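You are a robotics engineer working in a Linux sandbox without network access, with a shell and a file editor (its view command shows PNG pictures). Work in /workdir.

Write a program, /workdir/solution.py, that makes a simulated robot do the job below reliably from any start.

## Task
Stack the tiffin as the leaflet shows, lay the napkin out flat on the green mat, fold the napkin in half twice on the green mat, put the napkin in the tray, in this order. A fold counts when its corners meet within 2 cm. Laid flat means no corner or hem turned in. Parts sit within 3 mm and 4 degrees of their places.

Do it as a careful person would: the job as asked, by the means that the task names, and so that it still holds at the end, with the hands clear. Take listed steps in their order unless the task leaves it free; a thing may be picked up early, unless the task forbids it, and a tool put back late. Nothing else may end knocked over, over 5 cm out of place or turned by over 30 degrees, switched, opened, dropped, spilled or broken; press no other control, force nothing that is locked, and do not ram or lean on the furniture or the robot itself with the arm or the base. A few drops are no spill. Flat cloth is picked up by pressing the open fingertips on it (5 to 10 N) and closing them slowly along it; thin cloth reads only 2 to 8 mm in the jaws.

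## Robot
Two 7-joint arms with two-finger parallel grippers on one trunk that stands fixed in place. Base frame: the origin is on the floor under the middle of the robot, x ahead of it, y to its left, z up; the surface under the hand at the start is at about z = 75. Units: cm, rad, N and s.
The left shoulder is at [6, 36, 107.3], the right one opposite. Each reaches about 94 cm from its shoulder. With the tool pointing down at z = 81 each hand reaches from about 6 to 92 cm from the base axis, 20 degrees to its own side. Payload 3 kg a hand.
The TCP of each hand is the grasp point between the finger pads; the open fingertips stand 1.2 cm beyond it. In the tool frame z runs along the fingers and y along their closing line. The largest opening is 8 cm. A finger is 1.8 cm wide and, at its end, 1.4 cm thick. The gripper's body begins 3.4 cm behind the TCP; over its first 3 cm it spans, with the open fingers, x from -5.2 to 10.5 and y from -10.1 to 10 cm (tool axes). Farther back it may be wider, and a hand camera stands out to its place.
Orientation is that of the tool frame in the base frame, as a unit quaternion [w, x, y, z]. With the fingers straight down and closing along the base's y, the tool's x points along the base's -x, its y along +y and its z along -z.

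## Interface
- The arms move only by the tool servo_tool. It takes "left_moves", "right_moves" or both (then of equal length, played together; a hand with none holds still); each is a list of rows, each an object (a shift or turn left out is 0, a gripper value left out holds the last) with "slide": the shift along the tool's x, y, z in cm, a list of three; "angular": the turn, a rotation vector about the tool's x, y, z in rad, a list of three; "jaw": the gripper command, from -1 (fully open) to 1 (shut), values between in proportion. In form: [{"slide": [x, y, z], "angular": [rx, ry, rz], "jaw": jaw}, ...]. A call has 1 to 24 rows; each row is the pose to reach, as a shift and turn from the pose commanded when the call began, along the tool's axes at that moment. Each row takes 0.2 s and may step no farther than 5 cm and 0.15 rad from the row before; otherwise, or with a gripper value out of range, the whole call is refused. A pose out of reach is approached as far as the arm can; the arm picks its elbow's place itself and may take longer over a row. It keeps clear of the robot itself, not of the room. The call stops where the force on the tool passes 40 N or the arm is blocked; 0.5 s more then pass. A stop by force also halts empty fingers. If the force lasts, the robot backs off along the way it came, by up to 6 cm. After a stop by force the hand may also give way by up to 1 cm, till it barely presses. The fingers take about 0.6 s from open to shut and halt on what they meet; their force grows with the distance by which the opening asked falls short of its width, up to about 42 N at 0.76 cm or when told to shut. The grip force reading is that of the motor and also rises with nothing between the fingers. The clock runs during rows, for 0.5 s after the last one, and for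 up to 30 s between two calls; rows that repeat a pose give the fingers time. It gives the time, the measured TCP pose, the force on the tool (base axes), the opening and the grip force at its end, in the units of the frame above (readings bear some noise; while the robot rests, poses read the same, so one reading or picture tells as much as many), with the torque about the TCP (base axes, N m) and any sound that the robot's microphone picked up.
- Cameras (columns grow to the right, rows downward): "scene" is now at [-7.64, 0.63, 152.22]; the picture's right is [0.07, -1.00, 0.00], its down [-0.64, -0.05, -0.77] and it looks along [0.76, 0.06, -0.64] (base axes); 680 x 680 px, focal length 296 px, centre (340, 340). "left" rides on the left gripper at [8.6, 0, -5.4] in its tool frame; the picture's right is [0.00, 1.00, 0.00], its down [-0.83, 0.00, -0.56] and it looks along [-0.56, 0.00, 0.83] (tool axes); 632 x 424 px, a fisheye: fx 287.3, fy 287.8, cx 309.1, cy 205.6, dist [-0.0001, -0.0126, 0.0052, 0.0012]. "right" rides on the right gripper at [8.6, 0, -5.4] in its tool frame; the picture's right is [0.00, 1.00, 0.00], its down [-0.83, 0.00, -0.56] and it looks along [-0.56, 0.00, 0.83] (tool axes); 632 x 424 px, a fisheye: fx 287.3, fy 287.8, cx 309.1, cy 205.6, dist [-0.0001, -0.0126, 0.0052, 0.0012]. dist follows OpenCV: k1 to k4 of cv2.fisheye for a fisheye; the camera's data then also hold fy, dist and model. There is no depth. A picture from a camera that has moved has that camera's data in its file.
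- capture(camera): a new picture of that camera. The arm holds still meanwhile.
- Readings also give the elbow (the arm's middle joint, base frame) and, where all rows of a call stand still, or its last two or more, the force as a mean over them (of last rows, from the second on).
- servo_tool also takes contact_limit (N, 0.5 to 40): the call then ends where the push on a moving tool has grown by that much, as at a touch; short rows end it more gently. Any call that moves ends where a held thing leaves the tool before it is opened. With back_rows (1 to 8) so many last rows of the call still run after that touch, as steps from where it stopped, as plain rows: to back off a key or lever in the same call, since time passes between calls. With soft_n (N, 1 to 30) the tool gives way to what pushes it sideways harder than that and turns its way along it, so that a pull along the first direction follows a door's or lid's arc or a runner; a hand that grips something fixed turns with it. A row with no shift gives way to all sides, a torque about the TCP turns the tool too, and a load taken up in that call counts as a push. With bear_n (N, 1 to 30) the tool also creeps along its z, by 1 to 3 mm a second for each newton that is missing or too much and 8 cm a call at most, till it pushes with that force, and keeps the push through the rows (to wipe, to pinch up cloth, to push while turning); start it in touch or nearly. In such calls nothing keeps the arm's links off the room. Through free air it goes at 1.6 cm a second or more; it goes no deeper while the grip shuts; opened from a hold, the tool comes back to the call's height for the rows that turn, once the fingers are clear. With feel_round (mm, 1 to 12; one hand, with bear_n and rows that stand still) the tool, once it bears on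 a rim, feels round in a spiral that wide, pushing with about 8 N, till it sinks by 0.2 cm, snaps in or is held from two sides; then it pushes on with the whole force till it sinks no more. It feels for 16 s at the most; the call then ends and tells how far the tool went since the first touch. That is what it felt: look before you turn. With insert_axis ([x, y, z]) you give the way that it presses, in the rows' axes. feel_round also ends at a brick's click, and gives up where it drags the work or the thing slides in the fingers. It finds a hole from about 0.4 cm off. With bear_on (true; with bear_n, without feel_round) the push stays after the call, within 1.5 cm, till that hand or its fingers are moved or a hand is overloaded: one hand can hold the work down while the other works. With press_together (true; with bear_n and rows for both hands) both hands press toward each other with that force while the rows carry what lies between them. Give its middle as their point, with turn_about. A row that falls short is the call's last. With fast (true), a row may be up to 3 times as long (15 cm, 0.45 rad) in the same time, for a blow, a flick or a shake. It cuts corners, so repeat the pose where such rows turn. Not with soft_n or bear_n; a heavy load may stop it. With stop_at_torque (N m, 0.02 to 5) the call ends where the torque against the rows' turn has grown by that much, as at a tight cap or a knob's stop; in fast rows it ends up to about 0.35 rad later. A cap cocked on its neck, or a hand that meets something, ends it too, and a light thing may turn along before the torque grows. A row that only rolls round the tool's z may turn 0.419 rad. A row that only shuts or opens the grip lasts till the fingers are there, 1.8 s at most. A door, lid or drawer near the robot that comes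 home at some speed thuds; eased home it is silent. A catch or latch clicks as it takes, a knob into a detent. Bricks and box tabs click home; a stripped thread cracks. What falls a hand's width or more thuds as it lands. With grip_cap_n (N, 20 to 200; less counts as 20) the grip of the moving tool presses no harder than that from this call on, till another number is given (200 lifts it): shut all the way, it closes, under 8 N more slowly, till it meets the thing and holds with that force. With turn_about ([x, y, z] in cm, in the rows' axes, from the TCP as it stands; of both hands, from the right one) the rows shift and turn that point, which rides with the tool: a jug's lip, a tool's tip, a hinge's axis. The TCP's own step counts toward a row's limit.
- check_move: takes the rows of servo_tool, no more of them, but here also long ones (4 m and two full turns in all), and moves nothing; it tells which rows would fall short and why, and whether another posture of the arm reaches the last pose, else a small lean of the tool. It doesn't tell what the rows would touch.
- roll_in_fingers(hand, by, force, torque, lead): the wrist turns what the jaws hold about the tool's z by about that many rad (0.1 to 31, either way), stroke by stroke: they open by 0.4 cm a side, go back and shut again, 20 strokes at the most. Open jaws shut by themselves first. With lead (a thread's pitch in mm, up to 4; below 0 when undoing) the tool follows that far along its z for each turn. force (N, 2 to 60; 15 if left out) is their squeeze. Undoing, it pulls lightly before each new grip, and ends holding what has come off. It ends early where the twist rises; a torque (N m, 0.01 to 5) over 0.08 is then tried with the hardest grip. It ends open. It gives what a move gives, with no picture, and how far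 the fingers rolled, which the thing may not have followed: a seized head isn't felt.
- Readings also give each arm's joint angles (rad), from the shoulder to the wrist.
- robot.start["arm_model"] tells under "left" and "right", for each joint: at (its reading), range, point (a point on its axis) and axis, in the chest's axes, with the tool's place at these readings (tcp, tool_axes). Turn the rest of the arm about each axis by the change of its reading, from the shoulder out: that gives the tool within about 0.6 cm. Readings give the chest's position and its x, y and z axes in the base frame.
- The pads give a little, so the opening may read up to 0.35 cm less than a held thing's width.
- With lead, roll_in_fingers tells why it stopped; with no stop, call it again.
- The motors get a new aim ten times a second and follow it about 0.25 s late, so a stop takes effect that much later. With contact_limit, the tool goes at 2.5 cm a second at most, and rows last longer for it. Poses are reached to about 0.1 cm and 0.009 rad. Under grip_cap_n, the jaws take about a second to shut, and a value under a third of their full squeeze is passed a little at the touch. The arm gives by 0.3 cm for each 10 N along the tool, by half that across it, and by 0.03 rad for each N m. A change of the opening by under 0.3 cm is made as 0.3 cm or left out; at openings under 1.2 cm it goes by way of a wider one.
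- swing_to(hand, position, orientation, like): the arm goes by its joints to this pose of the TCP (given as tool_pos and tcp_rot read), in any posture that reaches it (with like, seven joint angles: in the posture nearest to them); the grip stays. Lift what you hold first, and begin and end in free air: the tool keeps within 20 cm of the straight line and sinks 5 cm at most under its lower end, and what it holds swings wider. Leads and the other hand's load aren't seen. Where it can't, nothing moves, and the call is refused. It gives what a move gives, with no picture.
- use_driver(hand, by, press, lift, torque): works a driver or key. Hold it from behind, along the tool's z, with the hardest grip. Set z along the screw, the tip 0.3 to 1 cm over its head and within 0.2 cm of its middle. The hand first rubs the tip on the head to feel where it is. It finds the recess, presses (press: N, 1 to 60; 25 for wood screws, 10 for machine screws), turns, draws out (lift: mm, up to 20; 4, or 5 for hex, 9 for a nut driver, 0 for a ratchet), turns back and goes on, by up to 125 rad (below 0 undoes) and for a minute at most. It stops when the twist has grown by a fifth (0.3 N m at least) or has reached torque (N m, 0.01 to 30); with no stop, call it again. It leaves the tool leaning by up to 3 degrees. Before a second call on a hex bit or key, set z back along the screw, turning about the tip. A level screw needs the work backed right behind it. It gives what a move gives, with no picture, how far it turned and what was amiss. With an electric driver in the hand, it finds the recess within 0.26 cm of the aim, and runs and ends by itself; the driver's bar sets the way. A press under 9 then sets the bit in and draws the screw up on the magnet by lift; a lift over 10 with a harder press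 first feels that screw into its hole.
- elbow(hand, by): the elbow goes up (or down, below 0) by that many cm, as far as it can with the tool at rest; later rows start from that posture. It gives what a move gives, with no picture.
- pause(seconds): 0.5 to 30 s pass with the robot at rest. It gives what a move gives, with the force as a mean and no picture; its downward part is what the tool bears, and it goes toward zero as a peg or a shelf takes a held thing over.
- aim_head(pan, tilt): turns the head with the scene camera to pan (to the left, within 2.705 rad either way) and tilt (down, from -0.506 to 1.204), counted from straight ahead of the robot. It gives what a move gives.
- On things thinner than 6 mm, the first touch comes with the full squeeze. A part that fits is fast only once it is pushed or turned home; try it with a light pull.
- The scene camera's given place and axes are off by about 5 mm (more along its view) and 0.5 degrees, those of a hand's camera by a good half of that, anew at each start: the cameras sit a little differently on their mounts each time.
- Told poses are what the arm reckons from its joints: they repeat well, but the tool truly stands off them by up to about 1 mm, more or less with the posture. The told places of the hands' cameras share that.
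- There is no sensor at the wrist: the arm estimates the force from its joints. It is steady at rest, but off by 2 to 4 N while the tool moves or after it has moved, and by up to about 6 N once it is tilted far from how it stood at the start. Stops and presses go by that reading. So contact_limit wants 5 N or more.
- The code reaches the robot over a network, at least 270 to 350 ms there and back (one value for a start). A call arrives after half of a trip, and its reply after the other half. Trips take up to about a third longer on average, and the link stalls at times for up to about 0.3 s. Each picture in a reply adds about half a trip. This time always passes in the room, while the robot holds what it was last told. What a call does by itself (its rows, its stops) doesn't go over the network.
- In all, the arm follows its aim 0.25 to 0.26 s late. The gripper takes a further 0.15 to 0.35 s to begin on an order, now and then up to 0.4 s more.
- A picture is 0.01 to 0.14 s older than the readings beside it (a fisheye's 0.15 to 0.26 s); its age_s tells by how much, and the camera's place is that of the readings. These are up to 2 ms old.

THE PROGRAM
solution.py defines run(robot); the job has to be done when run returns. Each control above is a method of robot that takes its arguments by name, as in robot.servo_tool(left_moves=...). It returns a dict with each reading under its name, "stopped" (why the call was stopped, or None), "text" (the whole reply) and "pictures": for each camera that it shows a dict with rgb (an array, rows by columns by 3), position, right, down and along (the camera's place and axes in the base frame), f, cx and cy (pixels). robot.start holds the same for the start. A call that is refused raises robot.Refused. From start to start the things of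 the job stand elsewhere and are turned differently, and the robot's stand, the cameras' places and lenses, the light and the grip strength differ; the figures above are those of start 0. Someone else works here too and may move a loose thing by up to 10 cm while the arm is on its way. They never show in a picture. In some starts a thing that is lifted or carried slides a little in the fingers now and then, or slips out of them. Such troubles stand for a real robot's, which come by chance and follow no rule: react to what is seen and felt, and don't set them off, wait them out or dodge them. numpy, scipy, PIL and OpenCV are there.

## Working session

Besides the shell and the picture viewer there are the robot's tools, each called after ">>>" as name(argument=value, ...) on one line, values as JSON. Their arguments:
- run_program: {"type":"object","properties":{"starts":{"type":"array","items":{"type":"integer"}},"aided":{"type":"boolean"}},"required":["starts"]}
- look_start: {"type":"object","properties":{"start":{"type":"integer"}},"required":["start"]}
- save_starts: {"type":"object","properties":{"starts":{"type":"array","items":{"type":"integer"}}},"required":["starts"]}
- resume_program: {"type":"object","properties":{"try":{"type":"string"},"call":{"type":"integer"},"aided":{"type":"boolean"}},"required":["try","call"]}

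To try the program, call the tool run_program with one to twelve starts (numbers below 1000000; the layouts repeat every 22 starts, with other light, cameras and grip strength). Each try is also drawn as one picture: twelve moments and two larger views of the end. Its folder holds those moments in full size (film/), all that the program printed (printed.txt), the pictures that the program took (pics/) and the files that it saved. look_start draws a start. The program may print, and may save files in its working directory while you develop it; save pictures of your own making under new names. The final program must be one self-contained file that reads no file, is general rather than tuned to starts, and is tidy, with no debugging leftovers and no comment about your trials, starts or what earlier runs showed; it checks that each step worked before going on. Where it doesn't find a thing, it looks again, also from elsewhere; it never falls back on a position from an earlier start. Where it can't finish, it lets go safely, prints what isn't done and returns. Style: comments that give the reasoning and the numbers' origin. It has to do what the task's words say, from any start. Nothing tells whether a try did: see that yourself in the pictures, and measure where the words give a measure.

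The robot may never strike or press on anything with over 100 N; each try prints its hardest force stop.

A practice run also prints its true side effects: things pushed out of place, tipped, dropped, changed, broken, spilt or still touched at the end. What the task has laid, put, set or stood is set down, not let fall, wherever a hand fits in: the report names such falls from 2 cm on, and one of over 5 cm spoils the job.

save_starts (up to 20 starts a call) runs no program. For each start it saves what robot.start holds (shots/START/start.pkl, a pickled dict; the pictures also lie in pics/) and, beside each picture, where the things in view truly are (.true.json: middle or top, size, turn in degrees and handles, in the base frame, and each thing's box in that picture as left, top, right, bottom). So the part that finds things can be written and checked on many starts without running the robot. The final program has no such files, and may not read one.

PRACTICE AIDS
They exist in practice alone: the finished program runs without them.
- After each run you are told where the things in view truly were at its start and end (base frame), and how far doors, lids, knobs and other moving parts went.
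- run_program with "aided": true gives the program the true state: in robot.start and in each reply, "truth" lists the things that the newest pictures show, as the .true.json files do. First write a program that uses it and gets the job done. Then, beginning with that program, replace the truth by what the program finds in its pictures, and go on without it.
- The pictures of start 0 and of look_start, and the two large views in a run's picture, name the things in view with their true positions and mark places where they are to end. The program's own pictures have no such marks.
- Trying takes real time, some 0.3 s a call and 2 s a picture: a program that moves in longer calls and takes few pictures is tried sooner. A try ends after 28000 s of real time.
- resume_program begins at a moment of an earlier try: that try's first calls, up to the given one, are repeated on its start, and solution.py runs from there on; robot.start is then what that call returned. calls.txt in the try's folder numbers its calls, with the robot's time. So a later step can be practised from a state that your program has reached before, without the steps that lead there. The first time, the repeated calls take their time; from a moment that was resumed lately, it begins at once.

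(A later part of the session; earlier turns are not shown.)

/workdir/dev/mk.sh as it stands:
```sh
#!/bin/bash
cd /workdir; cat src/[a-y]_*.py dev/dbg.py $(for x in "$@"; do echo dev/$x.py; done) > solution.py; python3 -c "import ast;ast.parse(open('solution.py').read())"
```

```bash
cd /workdir; cat src/h_napkin.py
```

```text
# ---------------------------------------------------------------- the napkin

class Napkin:
    """Lays the napkin flat, folds it twice and puts it in the tray. What goes wrong is begun anew."""

    def __init__(self, cell):
        self.cell, self.arms, self.fingers = cell, cell.arms, Fingers(cell)
        self.mat = cell.mat[:2]
        self.near_edge = self.mat[0] - cell.mat[3] / 2
        # The napkin's line on the mat, which leaves the hands room beside the tiffin.
        self.lane = self.mat[1] - 2.0
        self.place = None
        self.tray = None

    def finish(self):
        self.find_tray()
        for _ in range(4):
            flat = self.spread()
            strip = self.fold_across(flat)
            quarter = strip and self.fold_along(strip)
            if quarter and self.put_in_tray(quarter):
                return
            self.fingers.put_down()
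        raise GiveUp('the napkin does not stay folded')

    # ------------------------------------------------------------ looking

    def nearer(self, xy):
        return 'left' if xy[1] > 5 else 'right'

    def find_tray(self, hands=HANDS):
        places = ([self.tray[0]] if self.tray else []) + [self.mat + (-9, y) for y in (-33, -45, -22, 33)]
        for place in places:
            hand = self.nearer(place) if len(hands) > 1 else hands[0]
            self.tray = find_tray(self.cell.look(hand, place, 32, back=6), place)
            if self.tray is not None:
                rim = box_points((-10.2, 10.2), (-10.2, 10.2), (TRAY_RIM, TRAY_RIM), (15, 15, 1))
                rim = rim[np.abs(rim[:, :2]).max(1) > 10]
                self.cell.obstacles['tray'] = turned(rim, self.tray[1]) + lifted(self.tray[0], 0.0)
                return
        raise GiveUp('the tray is not to be seen')

    def look(self, z=CLOTH):
        """A sight of the whole napkin: where it was last, else anywhere on the table."""
        places = [self.place] * (self.place is not None) \
            + [self.mat + shift for shift in ((14, -34), (0, 0), (-22, 0), (-12, -36), (10, 34), (-22, 30))]
        for place in places:
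            hand = self.nearer(place)
            for turn in (0.0, 0.7, -0.7):
                sight = Sight(self.cell.look(hand, place, 32, turn - 0.7 * azimuth(hand, place), 7), place, z)
                if not sight.found:
                    break
                if sight.whole and dist(sight.centre, place) < 9:
                    self.place = sight.centre
                    return sight
                place = sight.centre
        raise GiveUp('the napkin is not to be seen')

    # ------------------------------------------------------------ laying it flat

    def spread(self):
        """Works on the napkin till it lies flat on the mat, and gives its square."""
        turned_over = False
        for _ in range(14):
            sight = self.look()
            wide = sight.area > 0.52 * NAPKIN ** 2      # folded once, it covers one half at most
            if wide and turned_over:
                square = Square(sight)
                if square.fit > 0.75 and square.gaps.max() < 7.0 and self.on_mat(square, 1.5):
                    sight, square = self.smooth(sight, square)
                    if self.is_flat(square) and self.on_mat(square, 0.3):
                        return square
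            turned_over = wide and self.turn_over(sight)
            if not turned_over:
                self.open_up(self.look() if wide else sight)
            self.fingers.put_down()
        raise GiveUp('the napkin does not come to lie flat')

    def take_corner(self, sight):
        """Takes the best corner in reach: by its looks, by how far it sticks out and how near it is. Gives the hand, or None."""
        tips = sorted(sight.tips(), key=lambda tip: 0.02 * tip.place[0] - tip.likeness - 0.04 * dist(tip.place, sight.centre))
        for hand, tip in itertools.product(('right', 'left'), tips):
            if self.fingers.stance([hand], tip.out, lambda stance: [
                    by_pad(stance, tip.place - tip.out * 4.5, CLOTH, tip.out, 5.4)], 5.4):
                print('tip', hand, tip, [(t.place, t.likeness) for t in tips])
                return self.fingers.scoop([hand], tip.place, tip.out, 4.5)
        raise GiveUp('the napkin is out of reach')

    def trail(self):
        """Hangs the napkin from the right hand and trails it out from the mat towards that arm's shoulder."""
        arms, y = self.arms, max(self.mat[1] - 14.0, -16.5)     # farther right the left hand doesn't reach its tail
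        end = np.array([max(self.near_edge - 13.0, 6.0 + math.sqrt(max(46.0 ** 2 - (y + 36.0) ** 2, 0.0))), y])
        yaw, way = 0.6, heading(0.6)
        self.place = end + way * 17.0
        here, start = arms.at['right'], within_reach('right', end + way * 34.0, TABLE + 37.0, yaw)
        return arms.go('right', within_reach('right', here[:2], TABLE + 20.0, here[3]),
                       within_reach('right', here[:2] + 0.2 * (start[:2] - here[:2]), start[2], here[3]),
                       start, start, start, step=3.5) \
            and arms.go('right', within_reach('right', end + way * 31.0, TABLE + 27.0, yaw),
                        pose(end + way * 15.0, TABLE + 12.0, yaw), pose(end, TABLE + 3.8, yaw), step=2.5) \
            and arms.holds('right')

    def take_second(self, hand, fits):
        """Takes the likeliest corner for which `fits(tip, distance)` holds, while the other hand holds a first one."""
        holder = self.arms.at[OTHER[hand]]
        view = self.place + ((0, 8) if hand == 'left' else (-2, -13))
        sight = Sight(self.cell.look(hand, view, 31, -0.5 * azimuth(hand, self.place), 7), self.place)
        tips = sight.tips() if sight.found else []
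        print('tips', sight.area, [(dist(t.place, holder[:2]), t.likeness) for t in tips])
        # The next corner along a hem is about 24 from the holder's fingers.
        for tip in sorted(tips, key=lambda tip: 0.05 * abs(dist(tip.place, holder[:2]) - 24.0) - tip.likeness):
            line, distance = unit(tip.place - holder[:2]), dist(tip.place, holder[:2])
            if distance < 18.5 or not 0.2 < bearing(line * SIDE[hand]) < 2.0 or not fits(tip, distance):
                continue
            out = across(line) * np.sign(across(line) @ (tip.place - sight.centre))
            edge, back = (edge_in_lane(sight.border, tip.place - line * 2.4, way, 0.5) for way in (out, -out))
            span = np.clip(dist(edge, back) - 1.2, 3.0, 4.5)
            upright = paired(hand, edge - out * span, CLOTH, out, span + 0.9)
            away = by_pad(pose((0, 0), 0, upright[3], line * -0.25), edge - out * span, CLOTH, out, span + 0.9)
            for p in (upright, away):
                if apart(p, holder) and reaches(hand, p) and self.cell.clearance(p, span + 0.9) > 0.3:
                    print('second', tip, p, span)
                    # Straight from above, the right hand would meet the left forearm.
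                    return self.fingers.gather({hand: p}, span + 0.9, {hand: -out}, line * 7.0 * (hand == 'right'))
        return False

    def open_up(self, sight):
        """Opens a crumpled napkin.

        Trailed by one corner it shows a second, mostly the opposite one. Stretched between these it
        lies down as a triangle, whose apex is a neighbour of both.
        """
        if self.take_corner(sight) == 'right' and self.trail() and self.take_second('left', lambda tip, distance: True):
            ends = self.lay_by_two(self.mat[0] + 5.5, NAPKIN - 4.5)
            if ends:
                self.release({'right': ends['right']}, 3.0)
                # The left hand holds on, turned and leaning so as to leave room at the apex.
                self.arms.go('left', shifted(self.arms.at['left'], AHEAD * 3.0, MAT + 3.0),
                             pose(ends['left'] + AHEAD * 3.5, MAT + 3.0, 1.1, heading(1.1) * -0.12), step=1.5)
                if self.take_second('right', lambda tip, distance: tip.likeness > 0.4 and tip.out[0] < -0.85 and distance < 27):
                    self.release(self.lay_by_two(self.mat[0] + 7.0, NAPKIN - 4.5), 4.3)

    def lay_by_two(self, x, hang, most=30.0):
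        """Stretches what the hands hold and lays it towards the leaflet, till they are at x. Gives {hand: place}."""
        left = np.array([x, self.mat[1] + 10.0])        # the left hand's body then just passes the tiffin
        span = min(self.fingers.hang_up(left - AHEAD * (hang + 5.0), hang + 3.0, most), 26.0)
        self.place = left - (9.0, 11.5)
        return self.lay_pair({'left': left, 'right': left - LEFT * span}, hang)

    def lay_pair(self, ends, hang):
        def poses_at(back, height, pitch):
            low = {hand: paired(hand, end - AHEAD * back, MAT + height, AHEAD, 0.0, 0.33 * pitch) for hand, end in ends.items()}
            return low if height < 18 else {hand: aloft(hand, p[:2], p[2], p[3]) for hand, p in low.items()}

        return ends if self.fingers.lay(poses_at, hang) else {}

    def release(self, ends, run):
        if ends:
            self.fingers.sweep(lambda ahead, height, opening: {
                hand: paired(hand, end + AHEAD * ahead, MAT + height, AHEAD, opening, 0.35) for hand, end in ends.items()}, run, 3.5)

    def fit_together(self, poses, opening):
        return apart(*poses.values()) and all(
            self.cell.clearance(p, opening) > 0.3 and stretch(hand, p) < 70.5 for hand, p in poses.items())

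    def near_corners(self, sight):
        """The sight and {hand: corner} of the near hem, once that is drawn out far enough for two hands.

        The triangle's crease leaves a pleat, which draws the left corner in.
        """
        for last in (False, False, True):
            corners = {hand: sight.border[np.argmax(sight.border @ (-1, SIDE[hand]))] for hand in HANDS}
            print('near', corners, [(t.place, t.likeness) for t in sight.tips()])
            if last or dist(*corners.values()) > 24.0 \
                    or not any(tip.likeness > 0.5 and dist(tip.place, corners['left']) < 2.0 for tip in sight.tips()):
                break
            side = unit(sight.border[np.argmax(sight.border @ (1, -1))] - corners['right'])
            shift = corners['right'] + across(side) * (NAPKIN - 1.5) - corners['left']
            spot = corners['left'] + unit(side - across(side)) * 2.4
            print('drag', corners, shift)
            if not any(self.fingers.drag(spot, unit(shift) * min(np.linalg.norm(shift), 10.0) * share) for share in (1.0, 0.75, 0.5)):
                break
            sight = self.look()
        return sight, corners

    SPAN, RUN, PIN = 4.5, 3.3, 10.0

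    def turn_over(self, sight):
        """Takes the near hem at both ends, lets the napkin hang and lays it on the mat, other side up.

        So the hem that was held ends folded back on top, where a stroke turns it out; laid with the same
        side up, it would be tucked under. False if the hands don't fit.
        """
        span, fingers = self.SPAN, self.fingers
        sight, corners = self.near_corners(sight)
        line = unit(corners['left'] - corners['right'])
        out = across(line)
        poses = {hand: paired(hand, edge_in_lane(sight.border, corner - line * SIDE[hand] * 2.2, out) - out * span, CLOTH, out, span + 0.9)
                 for hand, corner in corners.items()}
        if not self.fit_together(poses, span + 0.9):
            return False
        if fingers.gather(poses, span + 0.9, {hand: -out for hand in HANDS}):
            ends = self.lay_by_two(self.near_edge + 1.0 + NAPKIN - span, NAPKIN - span, NAPKIN - 4.2)
            self.release(ends, self.RUN)
            if ends:
                fingers.open_on(lambda opening: {hand: paired(hand, end + AHEAD * (span - self.PIN), CLOTH, AHEAD, opening, SKIM)
                                                 for hand, end in ends.items()}, 0.0, 8.0)
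        return True

    def on_mat(self, shape, leeway):
        offsets = turned(lifted(shape.corners - self.mat, 0.0), -self.cell.mat[2])[:, :2]
        return np.all(np.abs(offsets) < self.cell.mat[3:] / 2 + leeway)

    @staticmethod
    def is_flat(square):
        return square.gaps.max() < 1.5 and square.gaps[::14].max() < 1.2 and square.excess < 1.0 and square.fit > 0.88

    def smooth(self, sight, square):
        """Strokes turned-in corners and hems out, as long as that helps. Those turned under it can't get at."""
        for _ in range(4):
            print('square', sight.area, square.fit, square.excess, square.gaps.reshape(4, -1).max(1), square.gaps[::14], square.gaps.sum())
            gaps, done = square.gaps.copy(), []
            for k in np.argsort(-gaps)[:np.sum(gaps >= 1.1)]:
                foot = square.feet[k]
                if len(done) < 5 and all(dist(foot, other) > 7.0 for other in done) and self.stroke_out(square, k):
                    done.append(foot)
            if not done:
                break
            before, sight = square.gaps.sum(), self.look()
            square = Square(sight)
            if self.is_flat(square) or square.gaps.sum() > before - 2.0:
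                break
        print('square', sight.area, square.fit, square.excess, square.gaps.reshape(4, -1).max(1), square.gaps[::14], square.gaps.sum())
        return sight, square

    def stroke_out(self, square, k):
        """Strokes towards the k-th point of the hems, as squarely as there is room for."""
        foot, gap, corner = square.feet[k], square.gaps[k], (k + 2) // 14 % 4
        at_corner = (k + 2) % 14 < 5 and square.gaps[14 * corner] > 0.7 * gap or k % 14 == 0
        if at_corner:
            foot, gap = square.feet[14 * corner], square.gaps[14 * corner]
        out = unit((square.corners[corner] if at_corner else square.on_side(k // 14, 0.5)) - square.centre)
        print('stroke', k, gap, foot, out)
        # A flap reaches as far inside the fold as the hem is missing outside it.
        return any(self.fingers.stroke(foot - out * gap - way * np.clip(8.0 - 2 * gap, 2.4, 7.0), way, 0.0, 8.0, SKIM)
                   for way in (heading(bearing(out) + aside) for aside in (0.0, 0.35, -0.35, 0.7, -0.7)))

    # ------------------------------------------------------------ folding

    def fold_across(self, flat):
        """Pinches the middle line up at both its ends and lays the hanging halves down together."""
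        spots = {'left': flat.on_side(3, 0.5), 'right': flat.on_side(1, 0.5)}
        line = unit(spots['left'] - spots['right'])
        way, span = -across(line), dist(*spots.values()) - 4.6
        poses = {hand: paired(hand, spot - line * SIDE[hand] * 2.3 - way * 2.6, CLOTH, way, 5.2) for hand, spot in spots.items()}
        if not self.fingers.gather(poses, 5.2, {hand: np.zeros(2) for hand in HANDS}):
            return None
        x = self.mat[0] + 9.0
        ends = {hand: np.array([x, self.lane + SIDE[hand] * span / 2]) for hand in HANDS}
        self.place = np.array([x - 4.5, self.lane])
        if not self.lay_pair(ends, NAPKIN / 2 - 2.6):
            return None
        self.release(ends, 1.0)
        for y in (-6.8, 6.8):
            self.fingers.dab(np.array([x + 1.5, self.lane + y]), LEFT, 5.4, CLOTH + 0.1, AHEAD * 0.8)
        strip = Quad(self.look(CLOTH + 0.3).border)
        print('strip', strip.corners.ravel(), strip.lengths, strip.gaps, strip.excess)
        return strip if strip.lengths[1::2].max() < 15.0 and strip.lengths[::2].min() > 25.0 else None

    def fold_along(self, strip):
        """Turns the left half of the strip over like a page, and strokes out the end that was held."""
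        fingers, arms, span = self.fingers, self.arms, 6.2

        def lane(inset):
            return strip.on_side(3, 1 - inset / strip.lengths[3]), strip.on_side(1, inset / strip.lengths[1])

        start, end = lane(6.8)
        way = unit(end - start)
        source, target = start + way * span, end - way * (span + 0.5)

        def poses(stance):
            return [by_pad(stance, source, CLOTH, -way, span + 0.9, -0.025), by_pad(stance, target + way * 4.0, MAT + 1.8, way, 4.5, 0.35)]

        hand, stance = fingers.stance(HANDS, way, poses, span + 0.9) or (None, None)
        print('fold_along', hand, stance)
        if hand is None or not fingers.gather({hand: poses(stance)[0]}, span + 0.9, {hand: way}):
            return None
        path = [by_pad(stance, source + (target - source) * share, MAT + height, way, 0.0, 0.33 * pitch)
                for share, height, pitch in ((0.03, 2, 0), (0.25, 7, 0.2), (0.65, 7, 0.8), (0.92, 3.5, 1), (1, 2, 1))]
        if not (arms.go(hand, *path, step=1.5) and arms.holds(hand)):
            return None
        fingers.sweep(lambda ahead, height, opening: {
            hand: by_pad(stance, target + way * ahead, MAT + 0.4 + height, way, opening, 0.35)}, 4.0)
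        self.place = end - way * 7.0
        for inset in (2.3, 10.0):
            fingers.stroke(lane(inset)[1] - way * 8.3, way, 0.0, 8.0, SKIM, CLOTH + 0.4)
        fingers.dab(end - way * 11.7, across(way), 7.0, CLOTH + 0.4, way * 0.3)
        quarter = Quad(self.look(CLOTH + 0.6).border)
        print('quarter', quarter.corners.ravel(), quarter.lengths, quarter.gaps, quarter.excess)
        return quarter if quarter.lengths.max() < 16.0 else None

    # ------------------------------------------------------------ into the tray

    def tow_path(self, hand, take, out, way, bend):
        """The poses from taking an edge that faces `out` till it is set down in the tray, heading along `way`.

        The path bends with a radius of 7.5 till it heads for the rim. The hand turns with the napkin,
        whose drag acts about 5.5 behind it.
        """
        middle, spot = self.tray[0], take[:2] - out * 2.95
        spots, course, entry = [spot + out * 1.5], bearing(out), middle - way * 14.0
        while dist(spots[-1], entry) > 1.5 and len(spots) < 60:
            course += bend * min((bend * (bearing(entry - spots[-1]) - course) + 1.0) % (2 * PI) - 1.0, 1.5 / 7.5)
            spots.append(spots[-1] + heading(course) * 1.5)
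        path, tail = [take], spot - out * 5.5
        for xy in spots + [middle + way * ahead for ahead in np.arange(-12.5, 2.6, 1.5)]:
            tail = xy - unit(xy - tail) * 5.5
            path.append(within_reach(hand, xy, TRAY_RIM + 1.2 + TIP, nearest_turn(bearing(xy - tail) + PI / 2, path[-1][3], PI)))
        return path + [within_reach(hand, middle + way * ahead, TRAY_FLOOR + TIP + height, path[-1][3])
                       for ahead, height in ((3.8, 1.7), (3.3, 0.6))]

    def tow_plan(self, edge, out):
        """(hand, poses) for the shortest tow that keeps the fingers upright and crosses a rim squarely; or None."""
        def poses(stance):
            return [by_pad(stance, edge - out * 5.0, CLOTH + 0.4, out, 5.9, -0.06)]

        (middle, turn), best, least = self.tray, None, 3.0
        for hand, half_turns, bend, skew in itertools.product(HANDS, (-1, 0, 1), (1, -1), (0.0, 0.2, -0.2, 0.4, -0.4)):
            take = poses(leaning(hand, nearest_turn(bearing(out) + PI / 2, 0, PI) + half_turns * PI, poses))[0]
            if reaches(hand, take):
                way = heading(nearest_turn(turn, bearing(middle - edge - across(out) * bend * 15.0), PI / 2) + skew)
                path = self.tow_path(hand, take, out, way, bend)
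                cost = 2 * max(np.linalg.norm(p[4:]) for p in path) + 0.03 * len(path) + abs(skew)
                if cost < least and all(reaches(hand, p) and self.cell.clearance(p, 2.5) > 0.3 for p in path[::-1]):
                    best, least = (hand, path), cost
        return best

    def put_in_tray(self, quarter):
        """Tows the folded napkin over the rim by its last fold. Hung up, its layers would fan out."""
        fingers, arms = self.fingers, self.arms
        self.find_tray()
        out = quarter.out[3]
        hand, path = self.tow_plan(quarter.on_side(3, 0.5), out) or (None, None)
        print('tow', hand, path and (len(path), path[0], path[-1]))
        if hand is None or not fingers.gather({hand: path[0]}, 5.9, {hand: -out}):
            return False
        if not (arms.go(hand, *path[1:-2], step=1.6) and arms.holds(hand)):
            return False
        self.place = self.tray[0]
        arms.go(hand, *path[-2:], step=1.0)
        arms.jaws([hand], 1.5, 2.5, 2.5, 2.5)
        arms.rise([hand], TABLE + 8, step=1.5)
        laid = Quad(self.look(TRAY_FLOOR + 0.8).border)
        print('laid', laid.corners.ravel(), laid.lengths, laid.gaps, laid.excess, self.tray)
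        return True
```

```bash
cd /workdir; cat src/a_core.py src/d_cell.py
```

```text
"""Stack the tiffin, lay the napkin flat on the mat, fold it twice and put it in the tray.

Units are cm, rad and N, in the base frame. A hand's pose is [x, y, z, yaw, tx, ty]: the TCP, the turn
about the vertical (0: closing along y, camera towards the robot) and the lean of the fingers towards
(tx, ty). Yaw is not wrapped, so that a turn always goes the way that the wrist can follow.
"""
import collections
import itertools
import math

import cv2
import numpy as np
from scipy import ndimage, optimize, spatial
from scipy.spatial.transform import Rotation

PI = math.pi
HANDS = ('left', 'right')
OTHER = {'left': 'right', 'right': 'left'}
SIDE = {'left': 1.0, 'right': -1.0}
SHOULDER = {'left': np.array([6.0, 36.0, 107.3]), 'right': np.array([6.0, -36.0, 107.3])}
TABLE = 75.0    # given with the task
MAT = 75.2      # the mat is 2 mm thick
TIP = 1.35      # the TCP stands this high over a surface when the fingertips touch it


class GiveUp(Exception):
    """A step cannot be finished."""


# ---------------------------------------------------------------- geometry

def unit(v):
    v = np.asarray(v, float)
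    return v / (np.linalg.norm(v) + 1e-12)


def heading(angle):
    return np.array([math.cos(angle), math.sin(angle)])


def bearing(v):
    return math.atan2(v[1], v[0])


def across(v):
    """v turned a quarter to the left."""
    return np.array([-v[1], v[0]])


def dist(a, b):
    return float(np.linalg.norm(np.asarray(a, float) - b))


def nearest_turn(angle, to, period=2 * PI):
    return to + (angle - to + period / 2) % period - period / 2


def pose(xy, z, yaw=0.0, lean=(0.0, 0.0)):
    return np.array([xy[0], xy[1], z, yaw, lean[0], lean[1]], float)


def shifted(p, xy=(0.0, 0.0), z=None):
    """The pose moved sideways by xy and, if given, to the height z."""
    return pose(p[:2] + xy, p[2] if z is None else z, p[3], p[4:])


def tool_axes(p):
    turn = Rotation.from_rotvec([p[5], -p[4], 0.0]) * Rotation.from_rotvec([0.0, 0.0, p[3]])
    return turn.as_matrix() * [-1.0, 1.0, -1.0]


def pose_from(position, quaternion, yaw_near):
    axes = Rotation.from_quat([*quaternion[1:], quaternion[0]]).as_matrix()
    lean = unit(axes[:2, 2]) * math.acos(np.clip(-axes[2, 2], -1, 1))
    upright = Rotation.from_rotvec([-lean[1], lean[0], 0.0]).as_matrix() @ axes
    return pose(position, position[2], nearest_turn(bearing(-upright[:2, 0]), yaw_near), lean)


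# ---------------------------------------------------------------- motion

class Arms:
    """Moves the hands through poses in the base frame."""

    def __init__(self, robot):
        self.robot = robot
        self.at = {hand: np.zeros(6) for hand in HANDS}
        self.shut = {hand: False for hand in HANDS}
        self.note(robot.start)

    def note(self, reply):
        self.reply = reply
        for hand in HANDS:
            self.at[hand] = pose_from(reply[hand + '_tool_pos'], reply[hand + '_tcp_rot'], self.at[hand][3])
        return reply

    def width(self, hand):
        return self.reply[hand + '_gripper_width']

    def holds(self, hand):
        """Shut on nothing the jaws read 0; cloth or a tin's wall keeps them 1.5 mm or more apart."""
        return self.shut[hand] and self.width(hand) > 0.05

    def play(self, rows, **options):
        """Plays {hand: [(pose, opening or None), ...]}. False if a call was stopped."""
        lead_in = self.between([self.at[hand] for hand in rows], [path[0][0] for path in rows.values()], 4.6)[:-1]
        rows = {hand: [(poses[i], None) for poses in lead_in] + list(rows[hand]) for i, hand in enumerate(rows)}
        base = dict(self.at)
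        for first in range(0, len(next(iter(rows.values()))), 24):
            moves = {}
            for hand, path in rows.items():
                axes = tool_axes(base[hand])
                moves[hand + '_moves'] = part = []
                for p, opening in path[first:first + 24]:
                    part.append({'slide': (axes.T @ (p[:3] - base[hand][:3])).tolist(),
                                 'angular': Rotation.from_matrix(axes.T @ tool_axes(p)).as_rotvec().tolist()})
                    if opening is not None:
                        part[-1]['jaw'] = float(np.clip(1 - opening / 4, -1, 1))
                        self.shut[hand] = opening == 0
                base[hand] = self.at[hand] = p
            if self.note(self.robot.servo_tool(**moves, **options))['stopped']:
                return False
        return True

    @staticmethod
    def between(start, end, step):
        """The hands' poses on the way from start to end, in steps that a row can take."""
        start, change = np.array(start), np.array(end) - start
        shift = np.linalg.norm(change[:, :3], axis=1).max()
        turn = (np.abs(change[:, 3]) + np.linalg.norm(change[:, 4:], axis=1)).max()
        count = max(1, math.ceil(shift / step - 1e-6), math.ceil(turn / 0.14 - 1e-6))
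        return [start + change * k / count for k in range(1, count + 1)]

    def move(self, ways, step=4.5, opening=None, **options):
        """Takes the hands through {hand: [pose, ...]}, in rows of up to `step` cm. True if they got there.

        The hands pass their n-th poses together. The last row is drawn out, so that the arm has
        settled when the call ends and its reading can stand for the commanded pose.
        """
        points = [np.array([self.at[hand] for hand in ways])]
        for leg in range(max(len(way) for way in ways.values())):
            points += self.between(points[-1], [way[min(leg, len(way) - 1)] for way in ways.values()], step)
        last = points[-1] - points[-2]
        if np.abs(last[:, :3]).max() > 1.0 or np.abs(last[:, 3:]).max() > 0.04:
            points[-1:] = [points[-1] - last * rest for rest in (0.4, 0.1, 0.0)]
        return self.play({hand: [(p[i], opening) for p in points[1:]] for i, hand in enumerate(ways)}, **options) \
            and all(dist(self.at[hand][:3], way[-1][:3]) < 2.0 for hand, way in ways.items())

    def go(self, hand, *way, **options):
        return self.move({hand: way}, **options)

    def rise(self, hands, z, **options):
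        return self.move({hand: [shifted(self.at[hand], z=max(z, self.at[hand][2]))] for hand in hands}, **options)

    def touch(self, hands, z):
        """Lowers the hands to z at most, 1.5 cm a second, till they meet something. True if they did."""
        return not self.move({hand: [shifted(self.at[hand], z=z)] for hand in hands}, step=0.3, contact_limit=5)

    def jaws(self, hands, *openings, **options):
        return self.play({hand: [(self.at[hand], opening) for opening in openings] for hand in hands}, **options)


# ---------------------------------------------------------------- the robot at its table

OVER = 97.0     # a hand at this height clears the stacked tiffin (90.5), even with a tin (4.6) hanging from it


def hand_boxes(opening):
    """Middles and half sizes of boxes round the fingers, knuckles, body, camera and wrist (tool frame)."""
    y = opening / 2
    spans = np.array([((-1.0, 1.0), (-y - 1.5, y + 1.5), (-1.0, 1.2)),
                      ((-1.3, 1.3), (-y - 3.6, y + 3.6), (-3.4, -1.0)),
                      ((-5.2, 5.2), (-10.1, 10.1), (-13.0, -3.4)),
                      ((5.2, 10.5), (-3.5, 3.5), (-10.0, -3.4)),
                      ((-6.0, 6.0), (-6.0, 6.0), (-30.0, -13.0))])
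    return spans.mean(2), np.ptp(spans, axis=2) / 2


def gap_to(points, p, opening):
    """The least distance from the points to a hand in this pose."""
    middles, halves = hand_boxes(opening)
    beyond = np.abs(((points - p[:3]) @ tool_axes(p))[:, None] - middles) - halves
    return np.linalg.norm(np.maximum(beyond, 0.0), axis=-1).min()


def apart(p, q):
    """Whether hands in these poses keep the 3 cm from each other that the robot asks for."""
    points = np.concatenate([middle + half * box_points(*[(-1, 1)] * 3, count=(5, 9, 3)) for middle, half in zip(*hand_boxes(8))])
    return gap_to(q[:3] + points @ tool_axes(q).T, p, 8) > 3.0


def reaches(hand, p):
    """The arm is not quite straight, and its last joint (-3.65 to 2.08 on the left) is off its stops."""
    return stretch(hand, p) < 70.5 and -3.3 < SIDE[hand] * (p[3] - azimuth(hand, p)) < 1.85


class Cell:
    """Takes pictures, knows what stands where, and keeps the hands clear of it."""

    def __init__(self, robot):
        self.arms = Arms(robot)
        self.mounts = {hand: np.zeros(6) for hand in HANDS}
        self.mat = None
        self.obstacles = {}

    def picture(self, hand):
        data = self.arms.robot.capture(camera=hand)['pictures'][hand]
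        return Picture(data, self.arms.at[hand], self.arms.width(hand), self.mounts[hand])

    def clearance(self, p, opening, ignore=()):
        """The least distance from a hand in this pose to the known things, and from its body to the table."""
        points = np.concatenate([points for name, points in self.obstacles.items() if name not in ignore])
        (middles, halves), up = hand_boxes(opening), tool_axes(p)[2]
        return min(gap_to(points, p, opening), p[2] + (middles @ up - halves @ np.abs(up))[2:].min() - TABLE)

    @staticmethod
    def parked(hand):
        return pose((30.0, 64.0 * SIDE[hand]), 104.0)

    def out_of_the_way(self, hand):
        return dist(self.arms.at[hand][:3], self.parked(hand)[:3]) < 2

    def park(self, hand):
        """Takes the hand out to its side, where a shoulder or wrist that has turned over is swung back."""
        arms, goal = self.arms, self.parked(hand)
        if dist(arms.at[hand][:3], goal[:3]) > 1:
            self.fly({hand: goal})
        joints = arms.reply[hand + '_joint angles']
        if np.abs(joints[:5:2]).max() > 1.5 or joints[5] < 0 or dist(arms.at[hand][:3], goal[:3]) > 2:
            print('SWING', hand, joints)
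            arms.at[hand] = goal
            arms.note(arms.robot.swing_to(hand=hand, position=goal[:3].tolist(), orientation=[0, 0, 1, 0],
                                          like=[azimuth(hand, goal), 0, 0, 2.2, 0, 1.0, azimuth(hand, goal)]))

    def fly(self, goals, **options):
        """Takes the hands up, across and down to {hand: pose}."""
        arms = self.arms
        if 'opening' in options and min(arms.at[hand][2] for hand in goals) < TABLE + 8:
            arms.rise(goals, TABLE + 9)     # the fingers move only clear of things
        return arms.move({hand: [shifted(p, z=max(p[2], OVER)) for p in (arms.at[hand], goal)] + [goal]
                          for hand, goal in goals.items()}, **options)

    def travel(self, hand, goal, **options):
        """Takes one hand to the goal. The other gets out of the way first, unless it holds something."""
        if not self.arms.holds(OTHER[hand]):
            self.park(OTHER[hand])
        return self.fly({hand: goal}, **options)

    def look(self, hand, target, height=30.0, turn=0.0, back=9.0):
        self.travel(hand, view_pose(hand, np.asarray(target, float), height, turn, back), opening=8)
        return self.picture(hand)

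    def survey(self):
        """Finds the mat and, by its edges seen from several sides, how the hands' cameras are mounted."""
        for hand, y in (('left', 8), ('right', -25), ('left', 40), ('right', 0)):
            mat = rough_mat(self.look(hand, (64, y), 38, back=14))
            if mat is None:
                continue
            views = {hand: self.mat_views(hand, mat) for hand in (hand, OTHER[hand])}
            self.mat, self.mounts, quality = calibrate(views, mat)
            if quality > 0.7:
                break
        else:
            raise GiveUp('the green mat is not to be seen')
        # The leaflet stands right behind the mat, is up to 4 cm wider on a side and leans back 0.6 cm a cm.
        leaflet = box_points((0, 0), (-23, 23), (0, 27), count=(1, 24, 14))
        leaflet[:, 0] = self.mat[3] / 2 + 0.4 + 0.6 * leaflet[:, 2]
        self.obstacles['leaflet'] = turned(leaflet, self.mat[2]) + lifted(self.mat[:2], TABLE)

    def mat_views(self, hand, mat):
        """Two views from above and two from close by: only near and far together tell a shift from a turn."""
        pictures = [self.look(hand, mat[:2], turn=turn) for turn in (-SIDE[hand], SIDE[hand])]
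        near_edge = mat[:2] - heading(mat[2]) * (mat[3] / 2 - 1)
        for turn in (0.8, -0.8):
            low = pose(near_edge, MAT + 5, mat[2] + turn)
            if len(pictures) == 2:
                self.travel(hand, low)
            else:
                self.arms.go(hand, low)
            pictures.append(self.picture(hand))
        return pictures
```

```bash
cd /workdir; cat src/f_sight.py; cat dev/brief.py dev/z.py dev/dbg.py
```

```text
# ---------------------------------------------------------------- seeing the napkin and the tray

NAPKIN = 27.2       # its side, measured lying flat
PITCH = 2.92        # nine pale stripes, 0.9 wide, run each way this far apart
MARGINS = (1.45, 2.4)       # from the outer stripes' middles to the hems
TRAY = 21.0         # the tray's side, with walls 0.6 thick and 2.8 high round a floor 0.5 thick
TRAY_RIM, TRAY_FLOOR = TABLE + 2.8, TABLE + 0.5


def redness(rgb):
    """About 0.45 on the napkin's checks, and near 0 or below on steel, wood, food and the mat in any light."""
    r, g, b = np.moveaxis(rgb + 6.0, -1, 0)
    return (r - g) / (r + g) - (g - b) / (g + b)


def disc(radius):
    return cv2.getStructuringElement(cv2.MORPH_ELLIPSE, (2 * round(radius) + 1,) * 2)


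def edge_in_lane(border, through, out, width=0.9):
    """The farthest point along `out` that the border reaches within a lane through the given point."""
    offsets = border - through
    aside = np.abs(offsets @ across(out))
    return through + out * (offsets[aside <= max(width, aside.min())] @ out).max()


Tip = collections.namedtuple('Tip', 'place out likeness')


class Sight:
    """The napkin's outline as a picture shows it from above."""

    def __init__(self, picture, centre, z=MAT + 0.15):
        self.plan = plan = Plan(centre, 32.0, 0.125)
        seen = picture.sees(plan.at(z))
        self.red = cv2.GaussianBlur(redness(picture.colours(plan.at(z))) * seen, (0, 0), 0.8)
        checks = self.red[self.red > 0.15]
        level = 0.45 * np.percentile(checks, 75) if len(checks) > 300 else 1.0
        # The pale stripes between the checks are 0.9 wide.
        mask = cv2.morphologyEx((self.red > level).astype(np.uint8), cv2.MORPH_OPEN, disc(1))
        mask = cv2.morphologyEx(mask, cv2.MORPH_CLOSE, disc(1.0 / plan.cell))
        self.border, self.area = plan.outline(mask)
        self.found = self.area > 40
        if self.found:
            self.centre = self.border.mean(0)
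            self.whole = plan.read(cv2.erode(seen.astype(np.uint8), disc(4), borderValue=0), self.border).min() > 0.5

    def tips(self):
        """The points that stick out of the outline, as Tip(place, outward direction, likeness to a true corner)."""
        steps = np.linalg.norm(np.diff(self.border, axis=0), axis=1)
        run = np.r_[0.0, np.cumsum(steps)]
        ring = np.stack([np.interp(np.arange(0, run[-1], 0.2), run, xy) for xy in self.border.T], 1)
        chords = [np.roll(ring, shift, 0) - ring for shift in (-17, 17)]       # 3.4 cm to either side
        bend = np.array([(bearing(behind) - bearing(ahead)) % (2 * PI) for ahead, behind in zip(*chords)])
        tips = []
        for k in np.flatnonzero((bend == ndimage.minimum_filter1d(bend, 21, mode='wrap')) & (bend < 2.4)):
            edges = [np.roll(ring, -k, 0)[way * np.arange(4, 20)] for way in (1, -1)]
            ways = np.array([unit(edge[8:].mean(0) - edge[:8].mean(0)) for edge in edges])
            likeness = 0.0
            if abs(ways[0] @ ways[1]) < 0.6:
                vertex = np.linalg.solve([across(way) for way in ways],
                                         [across(way) @ edge.mean(0) for way, edge in zip(ways, edges)])
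                likeness = self.likeness(vertex, ways) if dist(vertex, ring[k]) < 1.2 else 0.0
            tips.append(Tip(ring[k], -unit(chords[0][k] / np.linalg.norm(chords[0][k]) + unit(chords[1][k])), likeness))
        return tips

    def likeness(self, vertex, ways):
        """How well the checks between two edges match those at a corner (a correlation).

        The stripes are 0.9 wide and 2.92 apart, and the first is centred 1.45 or 2.4 inside a hem.
        A fold's edge seldom runs along the stripes, and more seldom at such a distance.
        """
        steps = np.arange(0.4, 4.6, 0.2)
        patch = self.plan.read(self.red, vertex + steps[:, None, None] * ways[0] + steps[:, None] * ways[1])
        bands = [np.clip(2.5 * np.abs(nearest_turn(steps - first, 0, 2.92)) - 0.6, 0, 1)
                 for first in (1.25, 1.45, 1.65, 2.2, 2.4, 2.6)]
        return max(np.corrcoef(patch.ravel(), np.outer(a, b).ravel())[0, 1] for a in bands for b in bands)


def quadratic(xy):
    x, y = np.moveaxis(xy / 14.0, -1, 0)
    return np.stack([np.ones_like(x), x, y, x * x, x * y, y * y], -1)


class Square:
    """Where the hems of a mostly open napkin would lie with nothing turned in, read from its stripes."""

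    def __init__(self, sight):
        self.origin, self.border = sight.centre, sight.border
        inside = cv2.fillPoly(np.zeros(sight.red.shape, np.uint8),
                              [np.round((sight.border - sight.plan.origin) / sight.plan.cell)[:, ::-1].astype(np.int32)], 1)
        depth = (cv2.distanceTransform(inside, cv2.DIST_L2, 5) * sight.plan.cell)[::2, ::2]
        xy, red, cell = sight.plan.xy[::2, ::2] - self.origin, sight.red[::2, ::2], 2 * sight.plan.cell
        body = depth > 0.4
        pale = (red[body].mean() - red) * body
        spectrum = np.abs(np.fft.fft2(pale * depth, (512, 512)))
        waves = np.stack(np.meshgrid(*[2 * PI * np.fft.fftfreq(512, cell)] * 2, indexing='ij'), -1)
        spectrum[np.abs(np.linalg.norm(waves, axis=-1) * PITCH / (2 * PI) - 1) > 0.15] = 0
        first = waves.reshape(-1, 2)[spectrum.argmax()]
        second = waves.reshape(-1, 2)[(spectrum * (np.abs(waves @ first) < 0.5 * first @ first)).argmax()]
        points, models, follows = xy[body], [], True
        for wave in (first, second):
            beat = ndimage.gaussian_filter(pale * np.exp(-1j * xy @ wave), 1.5 / cell)[body]
            model, miss = self.follow(points, beat)
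            model[1:3] += wave * 14.0
            models.append(model * PITCH / (2 * PI))
            follows &= np.abs(miss) < 0.7
        self.fit = follows.mean()
        # Where the stripes break off short of the outline, that is a flap's fold and no hem.
        trust = 0.3 + follows[spatial.cKDTree(points).query(sight.border - self.origin)[1]]
        border = quadratic(sight.border - self.origin) @ np.transpose(models)
        low = np.array([self.first_hem(run, trust + 0.2 * (sight.border[:, 0] < self.origin[0])) for run in border.T])
        self.back = np.linalg.lstsq(quadratic(quadratic(points) @ np.transpose(models) - low - NAPKIN / 2), points, rcond=None)[0]
        self.excess = np.abs(border - low - NAPKIN / 2).max() - NAPKIN / 2
        ring = np.array([(-1, -1), (1, -1), (1, 1), (-1, 1)]) * NAPKIN / 2
        if np.linalg.det(self.back[1:3]) < 0:
            ring = ring[::-1]
        # Side 0 faces the robot, then come the right, the far and the left side; side k runs from corner k to k + 1.
        self.ring = np.roll(ring, -np.argmin(self.place(ring + np.roll(ring, -1, 0))[:, 0]), 0)
        self.corners = self.place(self.ring)
        self.centre = self.corners.mean(0)
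        self.hems = np.array([self.on_side(k, share) for k in range(4) for share in np.arange(0, 1, 1 / 14)])
        offsets = self.hems[:, None] - sight.border
        self.feet = sight.border[np.linalg.norm(offsets, axis=-1).argmin(1)]
        self.gaps = np.linalg.norm(self.hems - self.feet, axis=1) * (sight.plan.read(inside, self.hems) < 0.5)

    @staticmethod
    def follow(points, beat):
        """The stripes' phase as a quadratic, grown from the middle outwards; and what it misses by."""
        terms, radius = quadratic(points), np.linalg.norm(points, axis=1)
        model = np.r_[np.angle(beat[radius < 3].sum()), np.zeros(5)]
        stiffness = np.diag([0, 0.01, 0.01, 0.3, 0.3, 0.3]) * np.abs(beat).mean() * 50
        for reach in np.repeat([4, 6, 8, 10, 12, 15, 20], 3):
            miss = np.angle(beat * np.exp(-1j * terms @ model))
            weights = np.abs(beat) * np.exp(-(miss / 0.7) ** 2) * (radius < reach)
            model += np.linalg.solve(terms.T * weights @ terms + stiffness + 1e-9 * np.eye(6), terms.T @ (weights * miss) - stiffness @ model)
        return model, miss

    @staticmethod
    def first_hem(run, weights):
        """Of the places that the stripes allow for the hems, that which most of the outline keeps to."""
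        def merit(low):
            beyond = np.abs(run - low - NAPKIN / 2) - NAPKIN / 2
            return weights @ (np.exp(-(beyond / 0.45) ** 2) - 2.0 * (beyond > 0.8))

        return max((PITCH * n - margin for n in range(-9, 1) for margin in MARGINS), key=merit)

    def place(self, uv):
        return self.origin + quadratic(np.asarray(uv, float)) @ self.back

    def on_side(self, k, share):
        return self.place(self.ring[k] + (self.ring[(k + 1) % 4] - self.ring[k]) * share)


class Quad:
    """Four straight sides fitted to an outline.

    Side 0 faces the robot, then come the right, the far and the left side; side k runs from corner k to k + 1.
    """

    def __init__(self, border):
        self.border = border
        centre, turn, size = bounding_box(border)
        self.out, reach = [], []
        for k in range(4):
            out = heading(turn + PI + k * PI / 2)
            lanes = np.linspace(-0.35, 0.35, 15) * size[(k + 1) % 2]
            edge = np.array([edge_in_lane(border, centre + across(out) * lane, out, 0.3) for lane in lanes])
            slopes = [(b - a) @ out / ((b - a) @ across(out)) for a, b in itertools.combinations(edge, 2)]
            self.out.append(unit(out - across(out) * np.clip(np.median(slopes), -0.4, 0.4)))
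            reach.append(np.median(edge @ self.out[k]))
        self.corners = np.array([np.linalg.solve([self.out[k - 1], self.out[k]], [reach[k - 1], reach[k]])
                                 for k in range(4)])
        self.centre = self.corners.mean(0)
        self.lengths = np.linalg.norm(np.roll(self.corners, -1, 0) - self.corners, axis=1)
        self.gaps = np.linalg.norm(border - self.corners[:, None], axis=-1).min(1)      # corners turned in
        self.excess = (border @ np.transpose(self.out) - reach).max()                   # flaps sticking out

    def on_side(self, k, share):
        return self.corners[k] + (self.corners[(k + 1) % 4] - self.corners[k]) * share


def find_tray(picture, centre):
    """(middle, turn) of the tray, the one large orange-brown square on the table; or None."""
    plan = Plan(centre, 32.0, 0.2)
    rgb = cv2.GaussianBlur(picture.colours(plan.at(TRAY_RIM)), (0, 0), 1.0) + 6.0
    wood = (rgb[..., 0] > 1.4 * rgb[..., 2]) & (rgb[..., 0] > 1.1 * rgb[..., 1]) & (redness(rgb) < 0.15)
    border, area = plan.outline(ndimage.binary_opening(wood & picture.sees(plan.at(TRAY_RIM)), iterations=2))
    if area < 100:
        return None
    middle, turn, size = bounding_box(border)
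    return (middle, turn) if np.abs(size - TRAY).max() < 1.8 else None
import sys,re
run=sys.argv[1]
for s in sys.argv[2:]:
    print('==',s); last=None; after=''
    for l in open(f'/workdir/runs/{run}_start{s}/log.txt'):
        l=re.sub(r'(\d\.\d)\d+(?=[ \],)])',lambda m:m[0] if 'open' in l or 'square' in l else m[1],l); l=re.sub(r' +',' ',l).strip()
        if l.startswith(('mat','tips','tip ','second','tight','. gather True','. lay True','draw_home','pic1 ')): continue
        if l.startswith('after'): after=l[6:]; continue
        if l.startswith('stroke'): print('  s',l.split()[1],l.split()[2],end=';'); continue
        m=re.match(r'pic(\d+) \w t(\d+) (.*?) open ([\d.]+) top ([\d.]+).*max ([\d.]+)',l)
        if m:
            if float(m[4])<0.55 and 'FLAT' not in globals().get('seen','') : 
                if m[4]!='0.26': print('  ',m[4],end=';')
                continue
            if m[3]!=last: print('  p%s t%s %s | %s top %s%s %s'%(m[1],m[2],m[3],m[4],m[5],' max '+m[6] if float(m[6])<12 else '',after))
            last=m[3]; after=''; continue
        if l.startswith('FLAT'): seen='FLAT'
        print(l.replace('(the readings are from after the stop)','').replace('out of reach, approached as far as the arm can','OOR')[:150])
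    seen=''
# usage: z.py RUN cols half px start:pic ...   (circles: where the true corners appear)
import sys; sys.path.insert(0,'/workdir/dev')
from off import *
ims=[]
for a in sys.argv[5:]:
    s,ns=a.split(':')
    for n in ns.split(','):
        P,C=shot('%s_start%s'%(sys.argv[1],s),int(n)); S=Sight(P,C[:,:2].mean(0))
        ims.append(zoom(P,C,S.centre if S.found else C[:,:2].mean(0),float(sys.argv[3]),float(sys.argv[4]),s+':'+n))
sheet('/workdir/v/a.png',ims,int(sys.argv[2]))


# ======== dev only
np.set_printoptions(suppress=True, linewidth=200)
def _r(x):
    if isinstance(x, (np.ndarray, np.floating, float)): return np.round(x, 2)
    if isinstance(x, dict): return {k: _r(v) for k, v in x.items()}
    if isinstance(x, (tuple, list)): return '(' + ' '.join(str(_r(v)) for v in x) + ')'
    return x
def run(robot):
    import traceback
    try:
        main(robot)
    except GiveUp as e:
        log('GIVEUP', e)
    except Exception:
        log('CRASH', traceback.format_exc()[-900:])
def log(*a):
    with open('log.txt', 'a') as f:
        f.write(' '.join(str(_r(x)) for x in a).replace('array', '') + '\n')

_note = Arms.note
def note(self, r):
    extra = [l for l in r['text'].split('\n') if not l.startswith(('left_', 'right_', 'time_s', 'chest', 'head', 'taken', 'left joints', 'right joints', 'truth', 'stops so far'))]
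    if extra and r.get('stopped') is not None and 'changed by as much' not in r['stopped'] or (extra and not r.get('stopped') and hasattr(self, 'reply')):
        log('   !!', r.get('time_s'), str(extra)[:300])
    return _note(self, r)
Arms.note = note

def truth(r, name, key='centre'):
    for t in r.get('truth', []):
        if t['name'] == name and key in t:
            return t

def nap(a, cam, tag=''):
    r = a.robot.capture(camera=cam)
    t = truth(r, 'napkin')
    if t:
        c = np.array(t['own_corners'])
        log('   NAP', tag, t['own_corners'], 'open', t['lies_open'], 'top', t['top_z'], 'sides', np.round(np.linalg.norm(c - np.roll(c, -1, 0), axis=1), 1))
        return c
    log('   NAP', tag, 'not seen')

def say(a, tag, hands=HANDS):
    r = a.reply
    for h in hands:
        log(tag, h, 't', r['time_s'], a.at[h], 'F', r[h + '_wrist_force'], 'w', r[h + '_gripper_width'], 'q7', r[h + '_joint angles'][6], (r['stopped'] or '')[:20])
```

```bash
cd /workdir; dev/mk.sh x6 x8; cp -r src /tmp/src_0930
```

```text
(no output)
```

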